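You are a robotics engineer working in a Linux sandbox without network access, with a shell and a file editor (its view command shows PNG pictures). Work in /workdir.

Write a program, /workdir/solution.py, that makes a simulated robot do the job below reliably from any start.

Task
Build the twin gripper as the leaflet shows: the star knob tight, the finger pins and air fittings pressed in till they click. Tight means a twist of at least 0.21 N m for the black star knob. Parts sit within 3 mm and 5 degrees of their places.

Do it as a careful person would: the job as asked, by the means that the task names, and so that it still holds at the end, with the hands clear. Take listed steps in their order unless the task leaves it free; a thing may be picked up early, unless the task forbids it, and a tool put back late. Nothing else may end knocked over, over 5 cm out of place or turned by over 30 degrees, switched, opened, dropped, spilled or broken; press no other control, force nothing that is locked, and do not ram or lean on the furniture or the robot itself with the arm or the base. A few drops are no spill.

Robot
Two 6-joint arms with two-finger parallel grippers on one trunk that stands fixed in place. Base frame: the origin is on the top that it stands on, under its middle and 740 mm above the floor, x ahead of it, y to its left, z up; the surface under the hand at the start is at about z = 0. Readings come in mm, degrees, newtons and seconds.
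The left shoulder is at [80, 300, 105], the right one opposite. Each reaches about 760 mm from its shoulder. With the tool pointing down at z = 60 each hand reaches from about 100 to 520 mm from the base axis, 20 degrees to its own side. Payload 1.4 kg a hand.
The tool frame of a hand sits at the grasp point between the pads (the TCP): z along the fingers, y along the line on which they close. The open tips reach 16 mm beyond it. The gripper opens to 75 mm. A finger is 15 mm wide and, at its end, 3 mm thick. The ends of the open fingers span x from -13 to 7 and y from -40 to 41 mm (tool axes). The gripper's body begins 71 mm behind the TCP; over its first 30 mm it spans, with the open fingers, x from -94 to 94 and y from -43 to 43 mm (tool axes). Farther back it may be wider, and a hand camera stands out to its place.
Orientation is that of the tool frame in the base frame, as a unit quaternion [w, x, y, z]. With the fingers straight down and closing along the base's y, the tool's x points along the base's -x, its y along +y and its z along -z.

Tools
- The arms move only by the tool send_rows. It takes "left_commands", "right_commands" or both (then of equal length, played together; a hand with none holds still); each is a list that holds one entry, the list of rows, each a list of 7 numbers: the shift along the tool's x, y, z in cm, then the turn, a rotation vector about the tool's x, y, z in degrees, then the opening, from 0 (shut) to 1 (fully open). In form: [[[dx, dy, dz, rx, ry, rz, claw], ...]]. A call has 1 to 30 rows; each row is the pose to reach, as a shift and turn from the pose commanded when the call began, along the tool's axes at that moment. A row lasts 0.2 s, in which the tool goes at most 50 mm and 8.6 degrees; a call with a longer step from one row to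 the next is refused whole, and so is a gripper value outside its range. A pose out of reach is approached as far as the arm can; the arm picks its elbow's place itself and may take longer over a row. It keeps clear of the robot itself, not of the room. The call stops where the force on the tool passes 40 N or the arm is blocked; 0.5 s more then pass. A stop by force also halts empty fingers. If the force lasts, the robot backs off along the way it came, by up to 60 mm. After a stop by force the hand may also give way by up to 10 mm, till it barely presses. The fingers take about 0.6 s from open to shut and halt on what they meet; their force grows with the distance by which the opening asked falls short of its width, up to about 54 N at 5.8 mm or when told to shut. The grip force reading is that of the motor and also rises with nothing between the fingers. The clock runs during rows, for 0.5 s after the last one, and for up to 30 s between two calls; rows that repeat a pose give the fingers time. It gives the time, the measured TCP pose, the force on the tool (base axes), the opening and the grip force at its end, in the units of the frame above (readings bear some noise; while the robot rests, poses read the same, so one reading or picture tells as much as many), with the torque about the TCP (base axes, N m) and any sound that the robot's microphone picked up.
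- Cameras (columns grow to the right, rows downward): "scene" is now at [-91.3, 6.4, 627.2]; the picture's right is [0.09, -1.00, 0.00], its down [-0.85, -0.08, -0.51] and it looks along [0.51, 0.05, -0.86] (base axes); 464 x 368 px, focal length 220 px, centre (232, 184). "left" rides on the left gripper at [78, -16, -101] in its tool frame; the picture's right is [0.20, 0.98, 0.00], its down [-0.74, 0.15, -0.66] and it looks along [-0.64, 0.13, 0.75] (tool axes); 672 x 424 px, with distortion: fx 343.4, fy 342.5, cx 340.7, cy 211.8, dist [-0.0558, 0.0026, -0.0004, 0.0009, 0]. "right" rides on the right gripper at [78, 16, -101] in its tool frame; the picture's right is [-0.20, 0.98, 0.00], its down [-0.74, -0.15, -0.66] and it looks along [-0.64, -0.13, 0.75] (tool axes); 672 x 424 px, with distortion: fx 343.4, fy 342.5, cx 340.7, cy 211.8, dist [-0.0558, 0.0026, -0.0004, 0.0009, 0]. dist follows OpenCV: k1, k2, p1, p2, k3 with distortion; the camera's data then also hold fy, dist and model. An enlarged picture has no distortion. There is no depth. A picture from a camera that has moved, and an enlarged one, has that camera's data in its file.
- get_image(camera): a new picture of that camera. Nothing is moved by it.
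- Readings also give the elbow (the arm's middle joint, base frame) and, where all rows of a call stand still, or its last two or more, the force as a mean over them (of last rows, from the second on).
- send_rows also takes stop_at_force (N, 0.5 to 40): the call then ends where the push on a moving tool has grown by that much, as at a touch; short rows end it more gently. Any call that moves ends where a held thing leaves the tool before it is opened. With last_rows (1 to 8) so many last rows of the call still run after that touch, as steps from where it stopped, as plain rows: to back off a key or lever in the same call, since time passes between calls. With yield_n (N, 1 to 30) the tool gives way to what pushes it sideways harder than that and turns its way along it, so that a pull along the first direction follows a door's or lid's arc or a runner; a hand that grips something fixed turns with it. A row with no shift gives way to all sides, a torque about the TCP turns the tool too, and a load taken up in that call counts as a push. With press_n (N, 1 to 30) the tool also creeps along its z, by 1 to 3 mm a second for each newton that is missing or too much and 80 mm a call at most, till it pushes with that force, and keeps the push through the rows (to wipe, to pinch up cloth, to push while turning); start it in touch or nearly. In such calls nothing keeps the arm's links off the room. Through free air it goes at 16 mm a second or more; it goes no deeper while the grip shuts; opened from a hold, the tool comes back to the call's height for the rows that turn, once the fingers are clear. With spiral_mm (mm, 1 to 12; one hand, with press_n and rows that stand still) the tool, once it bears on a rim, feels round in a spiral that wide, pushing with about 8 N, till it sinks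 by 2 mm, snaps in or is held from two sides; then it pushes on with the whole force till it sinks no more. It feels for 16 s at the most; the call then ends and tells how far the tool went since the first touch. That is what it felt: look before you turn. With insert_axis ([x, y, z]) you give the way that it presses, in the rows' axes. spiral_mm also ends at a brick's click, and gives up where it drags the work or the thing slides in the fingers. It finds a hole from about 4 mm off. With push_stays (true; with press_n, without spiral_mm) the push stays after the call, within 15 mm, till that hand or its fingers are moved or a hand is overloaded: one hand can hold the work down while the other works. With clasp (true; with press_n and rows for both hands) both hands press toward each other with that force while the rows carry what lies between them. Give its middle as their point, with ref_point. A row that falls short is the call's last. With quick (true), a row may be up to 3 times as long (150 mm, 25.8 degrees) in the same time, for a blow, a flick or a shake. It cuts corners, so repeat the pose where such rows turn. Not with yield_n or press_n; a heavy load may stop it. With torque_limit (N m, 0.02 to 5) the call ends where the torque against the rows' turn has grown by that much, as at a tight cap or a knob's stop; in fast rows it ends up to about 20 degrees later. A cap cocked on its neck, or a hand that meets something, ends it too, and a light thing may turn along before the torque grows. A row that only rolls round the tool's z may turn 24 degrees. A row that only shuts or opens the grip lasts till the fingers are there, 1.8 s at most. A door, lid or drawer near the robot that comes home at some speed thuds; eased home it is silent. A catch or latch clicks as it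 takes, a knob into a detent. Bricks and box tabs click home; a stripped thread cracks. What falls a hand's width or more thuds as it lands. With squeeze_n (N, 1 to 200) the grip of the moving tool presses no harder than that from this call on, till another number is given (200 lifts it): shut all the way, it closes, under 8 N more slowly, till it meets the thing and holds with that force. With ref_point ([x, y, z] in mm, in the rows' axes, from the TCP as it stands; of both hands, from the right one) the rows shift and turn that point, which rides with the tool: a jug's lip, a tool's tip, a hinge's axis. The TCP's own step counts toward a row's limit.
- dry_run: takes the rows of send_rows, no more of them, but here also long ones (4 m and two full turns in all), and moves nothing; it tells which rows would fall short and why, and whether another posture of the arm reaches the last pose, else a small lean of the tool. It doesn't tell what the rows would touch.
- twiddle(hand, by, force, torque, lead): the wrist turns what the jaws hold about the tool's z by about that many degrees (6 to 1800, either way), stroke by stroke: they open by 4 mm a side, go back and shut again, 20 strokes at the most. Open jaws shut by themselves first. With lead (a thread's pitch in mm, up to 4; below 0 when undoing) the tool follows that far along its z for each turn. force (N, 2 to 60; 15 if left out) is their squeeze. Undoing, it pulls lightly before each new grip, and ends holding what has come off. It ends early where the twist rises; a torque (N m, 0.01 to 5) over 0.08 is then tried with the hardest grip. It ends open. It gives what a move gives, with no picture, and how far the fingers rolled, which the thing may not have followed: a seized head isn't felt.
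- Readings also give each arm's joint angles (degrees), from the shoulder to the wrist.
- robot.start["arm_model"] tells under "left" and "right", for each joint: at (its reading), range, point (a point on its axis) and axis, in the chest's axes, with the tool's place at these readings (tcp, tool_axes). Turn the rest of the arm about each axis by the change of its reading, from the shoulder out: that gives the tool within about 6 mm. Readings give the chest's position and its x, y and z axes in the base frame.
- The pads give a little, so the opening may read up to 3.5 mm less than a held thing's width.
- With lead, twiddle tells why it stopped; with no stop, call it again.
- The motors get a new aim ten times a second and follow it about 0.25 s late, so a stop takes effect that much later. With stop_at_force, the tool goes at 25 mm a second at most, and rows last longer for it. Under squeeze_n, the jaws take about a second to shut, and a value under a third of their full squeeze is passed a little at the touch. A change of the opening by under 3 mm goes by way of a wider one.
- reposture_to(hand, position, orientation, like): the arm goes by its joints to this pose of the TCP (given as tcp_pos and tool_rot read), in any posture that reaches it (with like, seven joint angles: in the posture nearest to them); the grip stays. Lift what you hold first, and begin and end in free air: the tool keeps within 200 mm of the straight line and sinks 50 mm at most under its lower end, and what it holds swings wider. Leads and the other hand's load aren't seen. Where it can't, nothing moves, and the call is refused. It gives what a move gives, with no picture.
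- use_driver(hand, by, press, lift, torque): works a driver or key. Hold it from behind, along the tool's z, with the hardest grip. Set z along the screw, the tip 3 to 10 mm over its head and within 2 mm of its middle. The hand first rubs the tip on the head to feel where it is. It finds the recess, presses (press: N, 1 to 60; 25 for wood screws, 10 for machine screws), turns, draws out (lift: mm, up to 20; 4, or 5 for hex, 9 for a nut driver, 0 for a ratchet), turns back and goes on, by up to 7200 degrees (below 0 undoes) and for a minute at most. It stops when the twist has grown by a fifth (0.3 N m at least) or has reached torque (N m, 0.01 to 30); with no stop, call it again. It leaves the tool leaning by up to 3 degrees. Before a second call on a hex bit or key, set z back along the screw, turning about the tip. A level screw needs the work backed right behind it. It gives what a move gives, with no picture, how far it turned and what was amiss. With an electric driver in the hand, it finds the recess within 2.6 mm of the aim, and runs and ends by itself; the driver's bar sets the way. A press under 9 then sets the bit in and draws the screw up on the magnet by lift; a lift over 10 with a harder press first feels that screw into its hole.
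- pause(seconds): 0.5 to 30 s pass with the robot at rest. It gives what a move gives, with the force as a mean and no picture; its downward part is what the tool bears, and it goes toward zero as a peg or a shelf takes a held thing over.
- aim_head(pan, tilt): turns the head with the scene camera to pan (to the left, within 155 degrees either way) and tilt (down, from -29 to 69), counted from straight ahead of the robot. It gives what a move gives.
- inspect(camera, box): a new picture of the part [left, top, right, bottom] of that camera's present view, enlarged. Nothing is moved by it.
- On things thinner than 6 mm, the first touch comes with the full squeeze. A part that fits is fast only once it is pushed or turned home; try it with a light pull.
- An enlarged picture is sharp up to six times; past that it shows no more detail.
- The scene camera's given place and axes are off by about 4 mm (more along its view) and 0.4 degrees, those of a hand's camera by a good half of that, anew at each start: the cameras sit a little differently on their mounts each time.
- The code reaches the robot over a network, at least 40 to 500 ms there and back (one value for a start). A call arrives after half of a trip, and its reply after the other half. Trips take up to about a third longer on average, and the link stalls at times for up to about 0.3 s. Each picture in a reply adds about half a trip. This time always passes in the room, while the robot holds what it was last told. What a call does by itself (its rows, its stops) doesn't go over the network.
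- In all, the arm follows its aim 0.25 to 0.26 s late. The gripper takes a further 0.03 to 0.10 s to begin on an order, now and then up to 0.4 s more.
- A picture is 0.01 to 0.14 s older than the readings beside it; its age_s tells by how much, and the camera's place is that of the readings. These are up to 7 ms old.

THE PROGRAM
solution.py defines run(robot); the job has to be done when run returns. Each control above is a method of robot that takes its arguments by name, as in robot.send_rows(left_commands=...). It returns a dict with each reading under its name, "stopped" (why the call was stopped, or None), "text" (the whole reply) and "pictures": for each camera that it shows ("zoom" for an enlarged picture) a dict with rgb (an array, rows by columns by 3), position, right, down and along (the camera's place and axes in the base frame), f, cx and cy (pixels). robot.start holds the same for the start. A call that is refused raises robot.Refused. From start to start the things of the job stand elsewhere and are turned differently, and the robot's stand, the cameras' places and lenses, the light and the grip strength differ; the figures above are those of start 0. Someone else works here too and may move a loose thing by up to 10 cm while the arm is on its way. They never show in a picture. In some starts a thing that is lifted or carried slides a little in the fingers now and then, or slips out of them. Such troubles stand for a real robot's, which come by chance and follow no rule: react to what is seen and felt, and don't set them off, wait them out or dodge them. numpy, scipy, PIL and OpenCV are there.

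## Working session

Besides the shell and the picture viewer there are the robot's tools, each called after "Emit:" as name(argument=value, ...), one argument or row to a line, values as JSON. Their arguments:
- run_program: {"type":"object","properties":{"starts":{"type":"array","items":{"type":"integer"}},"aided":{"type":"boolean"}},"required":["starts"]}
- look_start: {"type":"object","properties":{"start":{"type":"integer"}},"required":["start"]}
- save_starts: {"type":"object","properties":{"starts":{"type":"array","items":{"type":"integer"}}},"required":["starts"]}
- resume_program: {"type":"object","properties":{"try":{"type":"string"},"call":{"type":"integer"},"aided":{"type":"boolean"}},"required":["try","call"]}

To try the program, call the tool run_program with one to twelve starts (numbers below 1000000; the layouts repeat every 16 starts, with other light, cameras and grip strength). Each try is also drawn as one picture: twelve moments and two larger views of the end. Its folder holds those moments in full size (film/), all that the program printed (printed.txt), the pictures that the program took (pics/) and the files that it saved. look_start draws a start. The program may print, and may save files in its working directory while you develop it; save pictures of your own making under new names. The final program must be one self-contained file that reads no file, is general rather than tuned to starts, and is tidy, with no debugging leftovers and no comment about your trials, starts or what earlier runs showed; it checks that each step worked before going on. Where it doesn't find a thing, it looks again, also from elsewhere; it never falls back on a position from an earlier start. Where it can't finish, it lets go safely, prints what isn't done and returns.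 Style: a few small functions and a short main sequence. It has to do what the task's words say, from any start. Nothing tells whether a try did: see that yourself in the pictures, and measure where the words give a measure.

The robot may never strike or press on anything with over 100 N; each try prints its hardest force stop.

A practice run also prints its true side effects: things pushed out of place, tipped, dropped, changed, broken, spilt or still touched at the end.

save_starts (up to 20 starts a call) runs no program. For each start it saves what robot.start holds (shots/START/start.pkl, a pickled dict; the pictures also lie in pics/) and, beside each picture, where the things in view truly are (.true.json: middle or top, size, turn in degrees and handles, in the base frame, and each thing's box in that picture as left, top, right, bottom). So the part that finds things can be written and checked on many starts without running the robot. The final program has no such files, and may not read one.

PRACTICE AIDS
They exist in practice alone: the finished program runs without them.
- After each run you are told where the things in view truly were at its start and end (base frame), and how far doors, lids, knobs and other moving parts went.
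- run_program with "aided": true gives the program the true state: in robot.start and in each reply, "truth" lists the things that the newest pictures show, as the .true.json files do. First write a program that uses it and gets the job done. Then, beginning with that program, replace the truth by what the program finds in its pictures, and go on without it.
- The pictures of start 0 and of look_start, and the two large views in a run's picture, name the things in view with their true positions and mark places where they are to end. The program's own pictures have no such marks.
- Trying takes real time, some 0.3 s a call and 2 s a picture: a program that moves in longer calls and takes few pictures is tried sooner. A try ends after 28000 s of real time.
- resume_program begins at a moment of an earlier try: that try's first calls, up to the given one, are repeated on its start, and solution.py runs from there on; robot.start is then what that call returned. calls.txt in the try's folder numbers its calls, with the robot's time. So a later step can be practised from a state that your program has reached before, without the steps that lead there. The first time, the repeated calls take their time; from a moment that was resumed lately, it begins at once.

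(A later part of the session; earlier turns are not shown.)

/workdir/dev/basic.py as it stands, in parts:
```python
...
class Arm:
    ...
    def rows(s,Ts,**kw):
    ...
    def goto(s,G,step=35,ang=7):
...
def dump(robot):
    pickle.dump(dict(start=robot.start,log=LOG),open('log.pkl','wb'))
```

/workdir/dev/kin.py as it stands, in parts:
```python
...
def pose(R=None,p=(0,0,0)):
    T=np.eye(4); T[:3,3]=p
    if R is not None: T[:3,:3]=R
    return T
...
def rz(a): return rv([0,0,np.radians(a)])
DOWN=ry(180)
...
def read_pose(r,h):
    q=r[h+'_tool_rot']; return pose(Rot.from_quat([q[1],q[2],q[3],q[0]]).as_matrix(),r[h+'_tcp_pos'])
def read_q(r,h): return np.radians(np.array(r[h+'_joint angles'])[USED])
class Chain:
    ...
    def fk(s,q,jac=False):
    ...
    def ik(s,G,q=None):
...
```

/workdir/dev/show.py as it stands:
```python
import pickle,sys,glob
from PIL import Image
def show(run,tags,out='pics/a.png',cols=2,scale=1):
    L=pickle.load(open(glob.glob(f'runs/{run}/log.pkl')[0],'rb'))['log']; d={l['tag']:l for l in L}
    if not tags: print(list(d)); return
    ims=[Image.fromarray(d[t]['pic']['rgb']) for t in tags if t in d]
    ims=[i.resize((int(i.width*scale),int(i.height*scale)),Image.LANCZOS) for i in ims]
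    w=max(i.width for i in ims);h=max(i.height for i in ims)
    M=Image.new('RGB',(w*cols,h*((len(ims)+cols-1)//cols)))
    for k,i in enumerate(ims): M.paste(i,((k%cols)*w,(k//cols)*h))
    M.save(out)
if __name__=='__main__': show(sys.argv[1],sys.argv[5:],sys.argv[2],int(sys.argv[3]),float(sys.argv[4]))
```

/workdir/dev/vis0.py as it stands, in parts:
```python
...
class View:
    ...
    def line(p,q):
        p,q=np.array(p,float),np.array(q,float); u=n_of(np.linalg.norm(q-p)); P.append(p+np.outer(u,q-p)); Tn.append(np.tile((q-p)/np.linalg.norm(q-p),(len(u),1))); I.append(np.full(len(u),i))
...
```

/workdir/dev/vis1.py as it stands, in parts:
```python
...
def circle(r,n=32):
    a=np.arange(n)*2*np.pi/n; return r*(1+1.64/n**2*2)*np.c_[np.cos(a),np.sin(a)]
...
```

View /tmp/all.png

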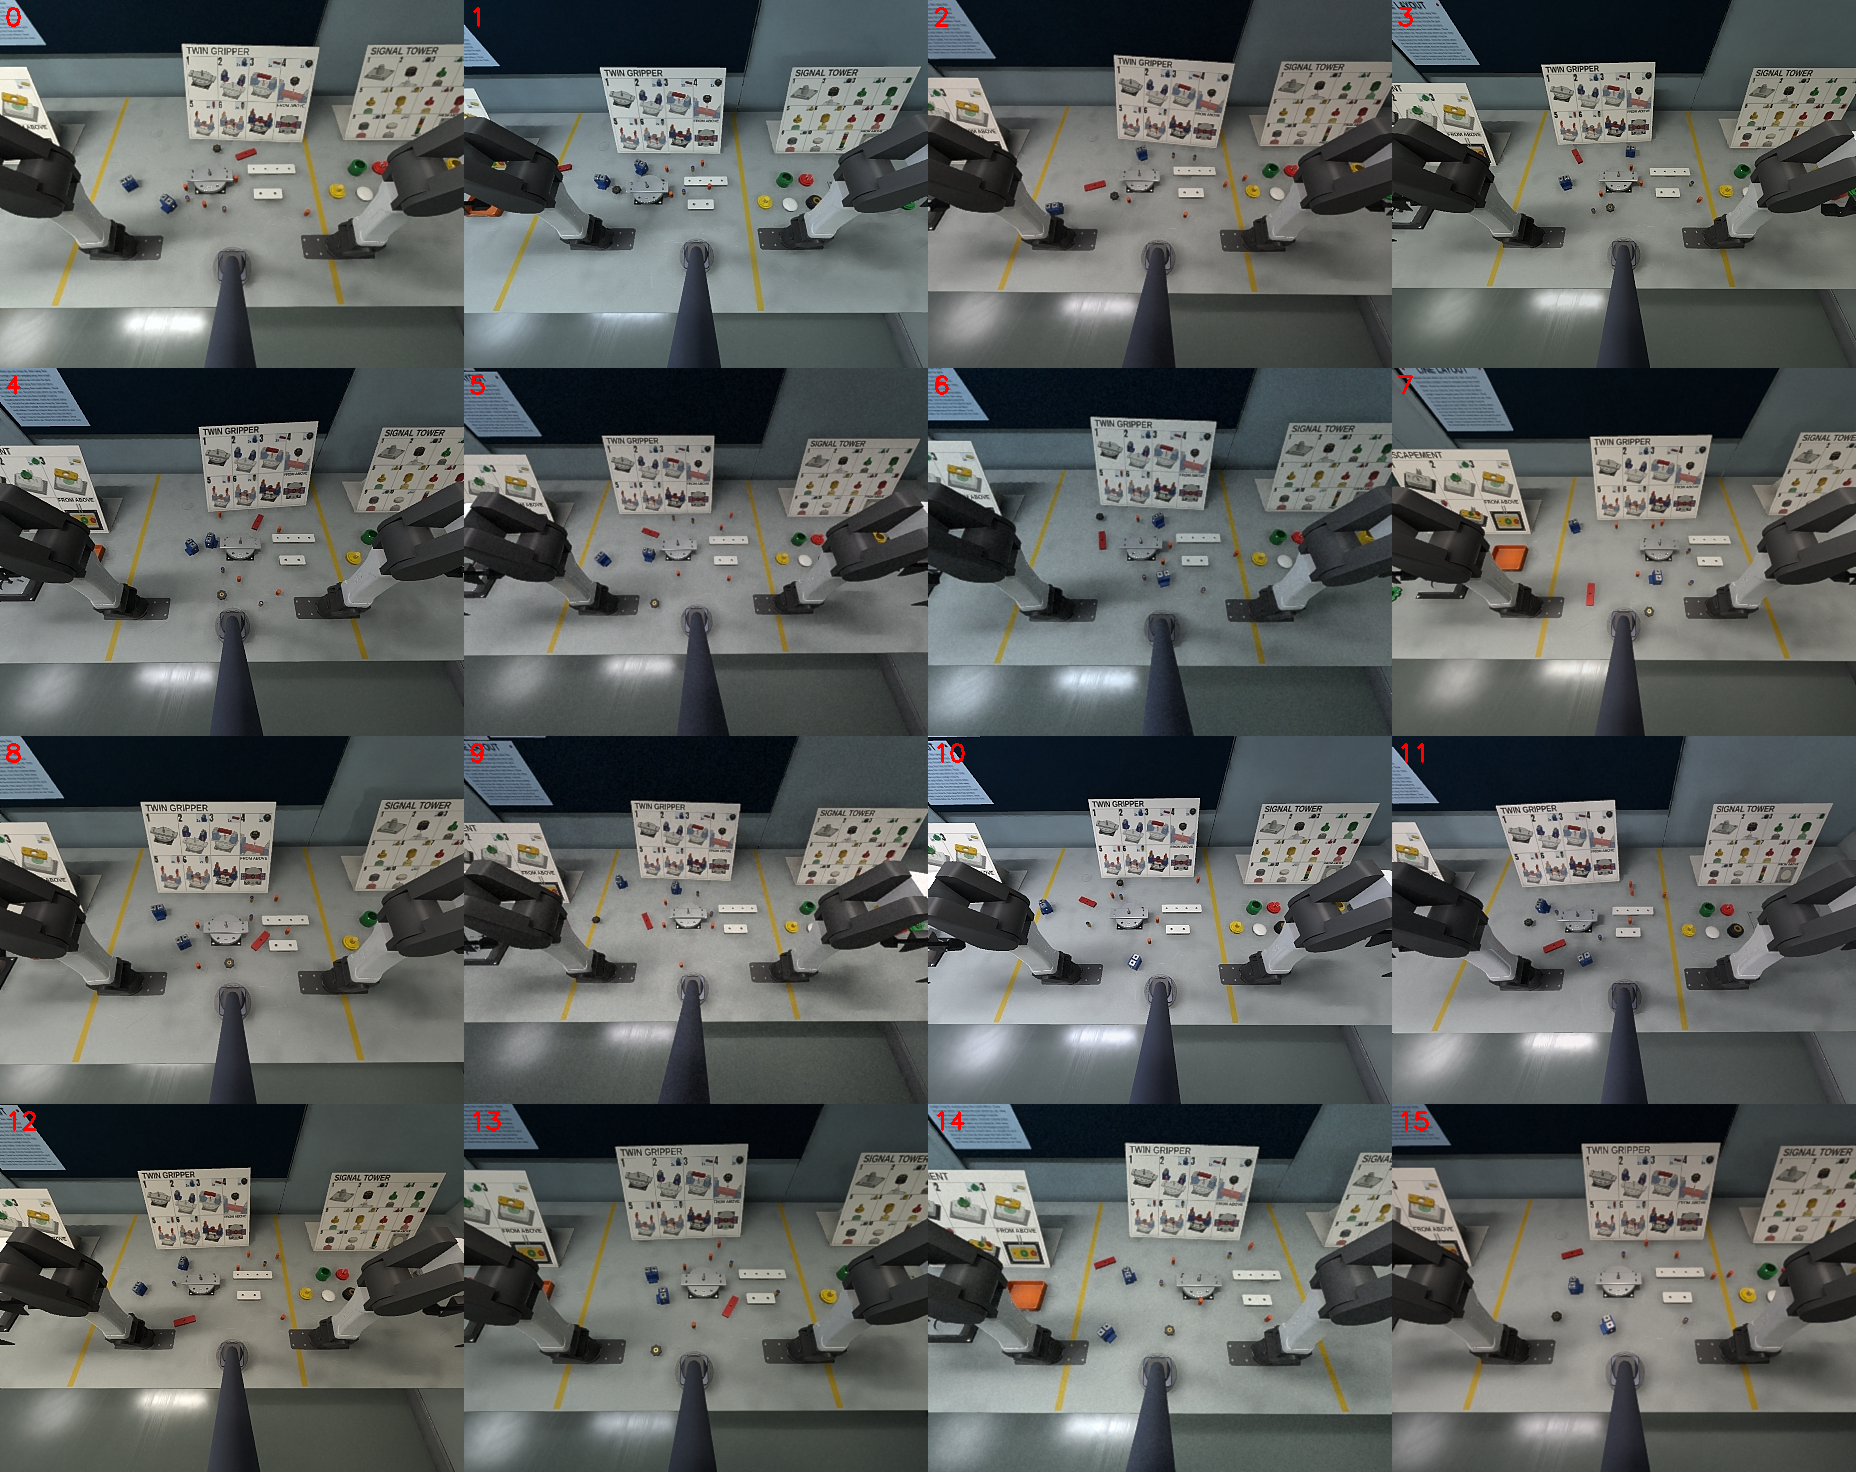

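```bash
cd /workdir && python3 dev/show.py 008_start6 /tmp/a.png 3 1.3 t5 t4 t3 t2 t1 t0 && python3 - <<'E'
import json,glob
for s in range(16):
    T={}
    for st in (s,s+16):
      for f in glob.glob(f'shots/{st}/pics/*.true.json'):
        for t in json.load(open(f))['things']:
            n=t['name']
            if any(k in n for k in('gripper unit','bar','knob','pin','fitting')): T[(n.split()[-1],tuple(t['centre'][:2]))]=t['yaw']
    print(s,len(T),' '.join(f"{n[:3]}({x:.0f},{y:.0f}{','+str(int(a)) if n in('unit','bar') else ''})" for (n,(x,y)),a in sorted(T.items())))
E
```

```text
0 9 bar(389,-52,-66) fit(169,23) fit(206,138) kno(409,53) pin(155,-224) pin(185,84) pin(244,148) uni(186,198,143) uni(265,334,36)
1 4 bar(332,530,-74) kno(233,288) uni(262,345,170) uni(324,212,152)
2 9 bar(256,237,-72) fit(380,-140) fit(389,-56) kno(210,158) pin(137,-89) pin(190,104) pin(256,-241) pin(283,-316) uni(396,69,-156)
3 5 bar(404,201,-151) kno(162,48) pin(191,-275) uni(261,222,-159) uni(422,-29,-6)
4 10 bar(403,-105,-26) fit(68,-90) fit(184,32) kno(98,33) pin(103,-148) pin(150,-23) pin(353,-183) pin(431,48) uni(274,149,132) uni(302,74,-105)
5 9 bar(364,195,67) fit(433,99) kno(61,142) pin(146,-118) pin(167,66) pin(379,-108) pin(448,-158) uni(226,355,-122) uni(246,184,168)
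6 5 bar(313,217,-170) kno(417,239) pin(401,90) uni(156,-7,-166) uni(392,9,-147)
7 6 bar(103,113,1) kno(44,-81) pin(382,-117) pin(397,-155) uni(157,-109,93) uni(378,201,-158)
8 6 bar(196,-94,-42) kno(117,9) pin(222,-184) pin(357,-162) uni(190,160,26) uni(300,256,-165)
9 9 bar(264,187,-154) fit(289,-74) kno(265,388) pin(80,41) pin(232,-75) pin(236,114) pin(344,117) uni(421,74,-100) uni(456,323,-72)
10 7 bar(359,307,64) fit(375,165) kno(456,180) pin(380,201) pin(464,-165) uni(97,91,64) uni(321,469,123)
11 5 bar(175,248,-65) kno(268,361) pin(391,-165) uni(126,132,26) uni(336,317,-97)
12 9 bar(124,171,106) fit(273,229) fit(372,-139) pin(131,-182) pin(346,-25) pin(412,-197) pin(421,-73) uni(250,363,69) uni(371,209,83)
13 5 bar(200,-116,149) kno(59,107) pin(447,-92) uni(228,102,99) uni(309,142,-172)
14 7 bar(374,191,116) fit(401,-254) kno(122,-34) pin(212,-132) pin(441,-337) uni(109,146,-129) uni(310,96,-71)
15 9 bar(405,187,-71) fit(145,-178) kno(161,205) pin(298,-290) pin(307,-346) pin(386,-180) pin(441,-78) uni(129,51,115) uni(262,156,-89)
```

View /tmp/a.png

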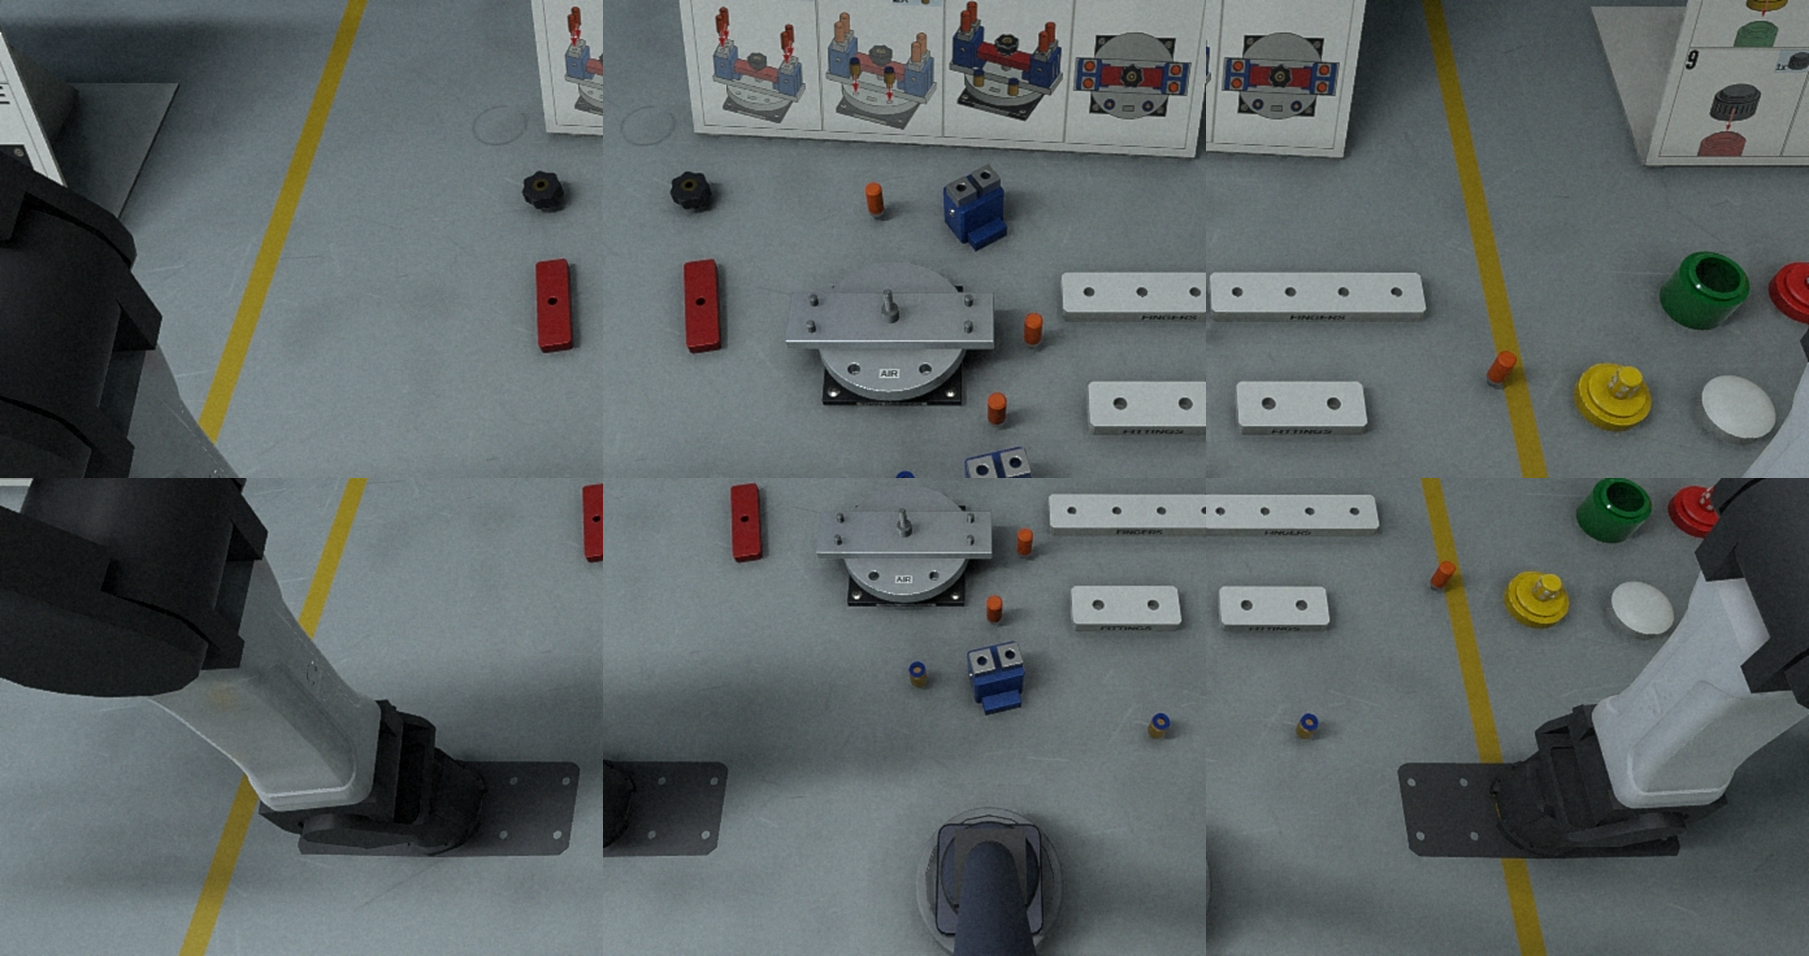

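```bash
cd /workdir && cat > dev/exp4.py <<'E'
def run(robot):
    rng=np.random.default_rng(1); out=[]
    A=Arm(robot,'left')
    G=pose(rz(-30)@DOWN,[330,200,130])
    def rec(tag): out.append(dict(tag=tag,cmd=A.cmd.copy(),read={k:v for k,v in A.r.items() if k not in('pictures','arm_model')}))
    A.goto(G); rec('go')
    q0=A.C.ik(G,read_q(A.r,'left'))
    sg=np.array([1,1,-1,1,1,1])
    for a in [0,.2,.4,.6,.8,1,1.2,1.4,1.6,1.8,2,1.8,1.6,1.4,1.2,1,.8,.6,.4,.2,0,-.2,-.4,-.6,-.8,-1,-1.2,-1.2,-1.2]:
        A.rows([A.C.fk(q0+np.radians(a*sg))]); rec('ramp')
    A.r=robot.pause(seconds=5); rec('pause')
    for i in range(24):
        A.rows([A.C.fk(q0+np.radians(rng.normal(0,1.2,6)))]); rec('rand')
    for i in range(8):
        q=q0+np.radians(rng.normal(0,1.2,6))
        A.rows([A.C.fk(q+np.radians(a*sg)) for a in(1.6,-1.3,1.05,-.85,.7,-.55,.4,-.25,0)]); rec('dither')
    pickle.dump(dict(start=robot.start,log=out),open('log.pkl','wb'))
E
cat dev/kin.py dev/basic.py dev/exp4.py > solution.py
```

```text
(no output)
```

Emit:
run_program(
  starts=[0,6,16],
)

```text
start 0: the program ran to its end; ended at 90 s after 63 calls; force stops 0; side effects: none; picture: runs/010_start0/film.png
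truly, at the start (base frame, mm): blue gripper unit middle [265.0, 334.0, 25.0], turned 36.0 degrees; blue gripper unit middle [186.0, 198.0, 25.0], turned 143.0 degrees; red clamp bar middle [389.0, -52.0, 6.0], turned -66.0 degrees; orange finger pin middle [185.0, 84.0, 19.0], turned 2.0 degrees; orange finger pin middle [155.0, -224.0, 19.0], turned -74.0 degrees; black star knob middle [409.0, 53.0, 10.0], turned -87.0 degrees; green lens middle [320.0, -425.0, 19.0], turned -90.0 degrees; yellow lamp unit middle [235.0, -340.0, 19.0], turned -90.0 degrees; red lamp unit middle [325.0, -510.0, 19.0], turned -90.0 degrees; leaflet middle [550.0, -56.0, 133.0], turned -93.0 degrees; black terminal base middle [230.0, -510.0, 15.0], turned -90.0 degrees; leaflet middle [549.0, -630.0, 133.0], turned -90.0 degrees; scrap tray middle [235.0, 630.0, 14.0], turned -90.0 degrees
truly, at the end (base frame, mm): blue gripper unit middle [265.0, 334.0, 25.0], turned 36.0 degrees; blue gripper unit middle [186.0, 198.0, 25.0], turned 143.0 degrees; red clamp bar middle [389.0, -52.0, 6.0], turned -66.0 degrees; orange finger pin middle [185.0, 84.0, 19.0], turned 2.0 degrees; orange finger pin middle [155.0, -224.0, 19.0], turned -74.0 degrees; black star knob middle [409.0, 53.0, 10.0], turned -87.0 degrees; green lens middle [320.0, -425.0, 19.0], turned -90.0 degrees; yellow lamp unit middle [235.0, -340.0, 19.0], turned -90.0 degrees; red lamp unit middle [325.0, -510.0, 19.0], turned -90.0 degrees; leaflet middle [550.0, -56.0, 133.0], turned -93.0 degrees; black terminal base middle [230.0, -510.0, 15.0], turned -90.0 degrees; leaflet middle [549.0, -630.0, 133.0], turned -90.0 degrees

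start 6: the program ran to its end; ended at 68 s after 63 calls; force stops 0; side effects: none; picture: runs/010_start6/film.png
truly, at the start (base frame, mm): blue gripper unit middle [392.0, 9.0, 25.0], turned -147.0 degrees; blue gripper unit middle [156.0, -7.0, 25.0], turned -166.0 degrees; red clamp bar middle [313.0, 217.0, 6.0], turned -170.0 degrees; orange finger pin middle [401.0, 90.0, 19.0], turned 75.0 degrees; black star knob middle [417.0, 239.0, 10.0], turned -177.0 degrees; green lens middle [320.0, -425.0, 19.0], turned -90.0 degrees; yellow lamp unit middle [235.0, -340.0, 19.0], turned -90.0 degrees; red lamp unit middle [325.0, -510.0, 19.0], turned -90.0 degrees; black terminal base middle [230.0, -510.0, 15.0], turned -90.0 degrees; leaflet middle [570.0, 33.0, 133.0], turned -94.0 degrees; leaflet middle [549.0, -630.0, 133.0], turned -90.0 degrees; scrap tray middle [235.0, 630.0, 14.0], turned -90.0 degrees
truly, at the end (base frame, mm): blue gripper unit middle [392.0, 9.0, 25.0], turned -147.0 degrees; blue gripper unit middle [156.0, -7.0, 25.0], turned -166.0 degrees; red clamp bar middle [313.0, 217.0, 6.0], turned -170.0 degrees; orange finger pin middle [401.0, 90.0, 19.0], turned 75.0 degrees; black star knob middle [417.0, 239.0, 10.0], turned -177.0 degrees; green lens middle [320.0, -425.0, 19.0], turned -90.0 degrees; yellow lamp unit middle [235.0, -340.0, 19.0], turned -90.0 degrees; red lamp unit middle [325.0, -510.0, 19.0], turned -90.0 degrees; leaflet middle [570.0, 33.0, 133.0], turned -94.0 degrees; black terminal base middle [230.0, -510.0, 15.0], turned -90.0 degrees; leaflet middle [549.0, -630.0, 133.0], turned -90.0 degrees

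start 16: the program ran to its end; ended at 70 s after 63 calls; force stops 0; side effects: none; picture: runs/010_start16/film.png
truly, at the start (base frame, mm): blue gripper unit middle [265.0, 334.0, 25.0], turned 36.0 degrees; blue gripper unit middle [186.0, 198.0, 25.0], turned 143.0 degrees; red clamp bar middle [389.0, -52.0, 6.0], turned -66.0 degrees; orange finger pin middle [244.0, 148.0, 19.0], turned -99.0 degrees; orange finger pin middle [185.0, 84.0, 19.0], turned 2.0 degrees; orange finger pin middle [155.0, -224.0, 19.0], turned -74.0 degrees; black star knob middle [409.0, 53.0, 10.0], turned -87.0 degrees; brass air fitting middle [169.0, 23.0, 15.0], turned -32.0 degrees; brass air fitting middle [206.0, 138.0, 15.0], turned 24.0 degrees; green lens middle [320.0, -425.0, 19.0], turned -90.0 degrees; yellow lamp unit middle [235.0, -340.0, 19.0], turned -90.0 degrees; red lamp unit middle [325.0, -510.0, 19.0], turned -90.0 degrees; leaflet middle [550.0, -56.0, 133.0], turned -93.0 degrees; black terminal base middle [230.0, -510.0, 15.0], turned -90.0 degrees; leaflet middle [549.0, -630.0, 133.0], turned -90.0 degrees; scrap tray middle [235.0, 630.0, 14.0], turned -90.0 degrees
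truly, at the end (base frame, mm): blue gripper unit middle [265.0, 334.0, 25.0], turned 36.0 degrees; blue gripper unit middle [186.0, 198.0, 25.0], turned 143.0 degrees; red clamp bar middle [389.0, -52.0, 6.0], turned -66.0 degrees; orange finger pin middle [244.0, 148.0, 19.0], turned -99.0 degrees; orange finger pin middle [185.0, 84.0, 19.0], turned 2.0 degrees; orange finger pin middle [155.0, -224.0, 19.0], turned -74.0 degrees; black star knob middle [409.0, 53.0, 10.0], turned -87.0 degrees; brass air fitting middle [169.0, 23.0, 15.0], turned -32.0 degrees; brass air fitting middle [206.0, 138.0, 15.0], turned 24.0 degrees; green lens middle [320.0, -425.0, 19.0], turned -90.0 degrees; yellow lamp unit middle [235.0, -340.0, 19.0], turned -90.0 degrees; red lamp unit middle [325.0, -510.0, 19.0], turned -90.0 degrees; leaflet middle [550.0, -56.0, 133.0], turned -93.0 degrees; black terminal base middle [230.0, -510.0, 15.0], turned -90.0 degrees; leaflet middle [549.0, -630.0, 133.0], turned -90.0 degrees
```

```bash
cd /workdir && cat > dev/an4.py <<'E'
import sys; sys.path.insert(0,'dev')
from kin import *
import pickle
np.set_printoptions(linewidth=220,suppress=True,precision=2)
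import cv2
from PIL import Image
im=np.full((900,1800,3),255,np.uint8)
for row,st in enumerate((0,16,6)):
    L=pickle.load(open(f'runs/010_start{st}/log.pkl','rb')); C=Chain(L['start'],'left')
    E=[];Tq=[];Qc=[];Qr=[];X=[]
    for l in L['log']:
        r=l['read']; q=read_q(r,'left'); qc=C.ik(l['cmd'],q); qr=C.ik(read_pose(r,'left'),q); J=C.fk(q,True)[1]; J[:3]/=1000
        Qc.append(qc);Qr.append(qr); Tq.append(J.T@np.r_[r['left_wrist_force'],r['left_torque']]); X.append(np.array(r['left_tcp_pos'])-l['cmd'][:3,3])
    Qc,Qr,Tq,X=map(np.array,(Qc,Qr,Tq,X)); E=np.degrees(Qr-Qc)
    for j in range(6):
        x0,y0=j*300+150,row*300+150
        cv2.line(im,(x0-140,y0),(x0+140,y0),(200,200,200)); cv2.line(im,(x0,y0-140),(x0,y0+140),(200,200,200))
        P=np.c_[x0+np.degrees(Qc[:31,j]-Qc[0,j])*60,y0-np.degrees(Qr[:31,j]-Qc[0,j])*60].astype(np.int32)
        cv2.polylines(im,[P],False,(255,0,0)); [cv2.circle(im,tuple(map(int,p)),2,(0,0,255),-1) for p in P]
    K=[np.polyfit(np.radians(E[:,j]),Tq[:,j],1) for j in range(6)]
    print(st,'K',np.array(K).T,'res',np.array([np.std(np.polyval(K[j],np.radians(E[:,j]))-Tq[:,j]) for j in range(6)]))
    s=np.sign(np.diff(Qr,axis=0))[30:54]; big=np.abs(np.degrees(np.diff(Qr,axis=0)))[30:54]>.3
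    for sg in(1,-1): print(' dir',sg,np.array([E[31:55,j][(s[:,j]==sg)&big[:,j]].mean() for j in range(6)]),np.array([E[31:55,j][(s[:,j]==sg)&big[:,j]].std() for j in range(6)]))
    print(' dither',E[55:].mean(0),E[55:].std(0),X[55:].mean(0),X[55:].std(0))
Image.fromarray(im).save('/tmp/a.png')
print(L['log'][5]['read']['text'])
E
python3 dev/an4.py
```

```text
0 K [[ 3.69 -0.01 22.29 -3.02 -2.66  1.17]
 [ 0.02  0.03  0.05  0.01 -0.01  0.01]] res [0.16 0.19 0.41 0.3  0.09 0.03]
 dir 1 [-0.19 -0.08 -0.3  -0.17 -0.24 -0.39] [0.18 0.27 0.26 0.2  0.11 0.18]
 dir -1 [0.26 0.4  0.06 0.12 0.24 0.11] [0.12 0.15 0.27 0.17 0.08 0.17]
 dither [-0.05  0.2  -0.04 -0.   -0.06 -0.2 ] [0.13 0.13 0.19 0.18 0.09 0.14] [ 0.37  0.13 -0.78] [0.48 0.85 0.63]
16 K [[12.2  -5.01 25.12 -4.25 -5.09  2.17]
 [ 0.    0.02  0.06  0.04  0.    0.  ]] res [0.15 0.18 0.34 0.24 0.09 0.03]
 dir 1 [-0.25 -0.23 -0.12 -0.27 -0.29 -0.27] [0.13 0.21 0.18 0.26 0.09 0.18]
 dir -1 [ 0.21  0.35  0.24 -0.03  0.22  0.14] [0.13 0.23 0.34 0.18 0.14 0.21]
 dither [-0.09  0.08 -0.02  0.08 -0.01 -0.05] [0.07 0.15 0.14 0.12 0.09 0.11] [-0.05  0.51 -0.24] [0.3  0.28 0.44]
6 K [[15.89  1.67 12.25 -6.31 -1.9   1.22]
 [ 0.02  0.03  0.04  0.   -0.01  0.01]] res [0.14 0.17 0.32 0.24 0.09 0.03]
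 dir 1 [-0.17 -0.12 -0.38  0.1  -0.12 -0.31] [0.09 0.25 0.23 0.1  0.12 0.16]
 dir -1 [ 0.1   0.63 -0.1   0.26  0.25  0.14] [0.11 0.22 0.22 0.19 0.11 0.19]
 dither [-0.05  0.08  0.04 -0.03  0.06 -0.11] [0.08 0.08 0.09 0.09 0.11 0.1 ] [ 0.17  0.49 -0.54] [0.24 0.33 0.3 ]
time_s: 5.6
left_tcp_pos: [329.3, 198.5, 129.3]
left_tool_rot: [-0.002, 0.261, 0.965, 0.004]
left_wrist_force: [-0.5, 0.5, 0.7]
left_torque: [0.0, -0.03, -0.02]
left_grip_width: 75.1
left_finger_force: 0.1
left_joint angles: [22.2, 13.3, 0.0, 88.8, 78.3, 90.5, -8.1]
left_elbow: [135.1, 270.0, 361.9]
right_tcp_pos: [398.6, -296.6, 121.4]
right_tool_rot: [-0.009, 0.001, 1.0, 0.002]
right_wrist_force: [-0.4, 0.2, -0.1]
right_torque: [0.02, -0.02, 0.02]
right_grip_width: 75.1
right_finger_force: 0.1
right_joint angles: [0.4, 25.8, 0.0, 73.7, 81.4, 89.8, 0.5]
right_elbow: [194.8, -298.8, 343.2]
left joints allow a turn about the tool's z of: [110.0, -130.0]
chest position: [0.0, -0.0, 104.9]
chest axes: [[1.0, 0.0, 0.0], [0.0, 1.0, 0.0], [0.0, 0.0, 1.0]]
head pan, tilt: [-1.2, 59.6]
```

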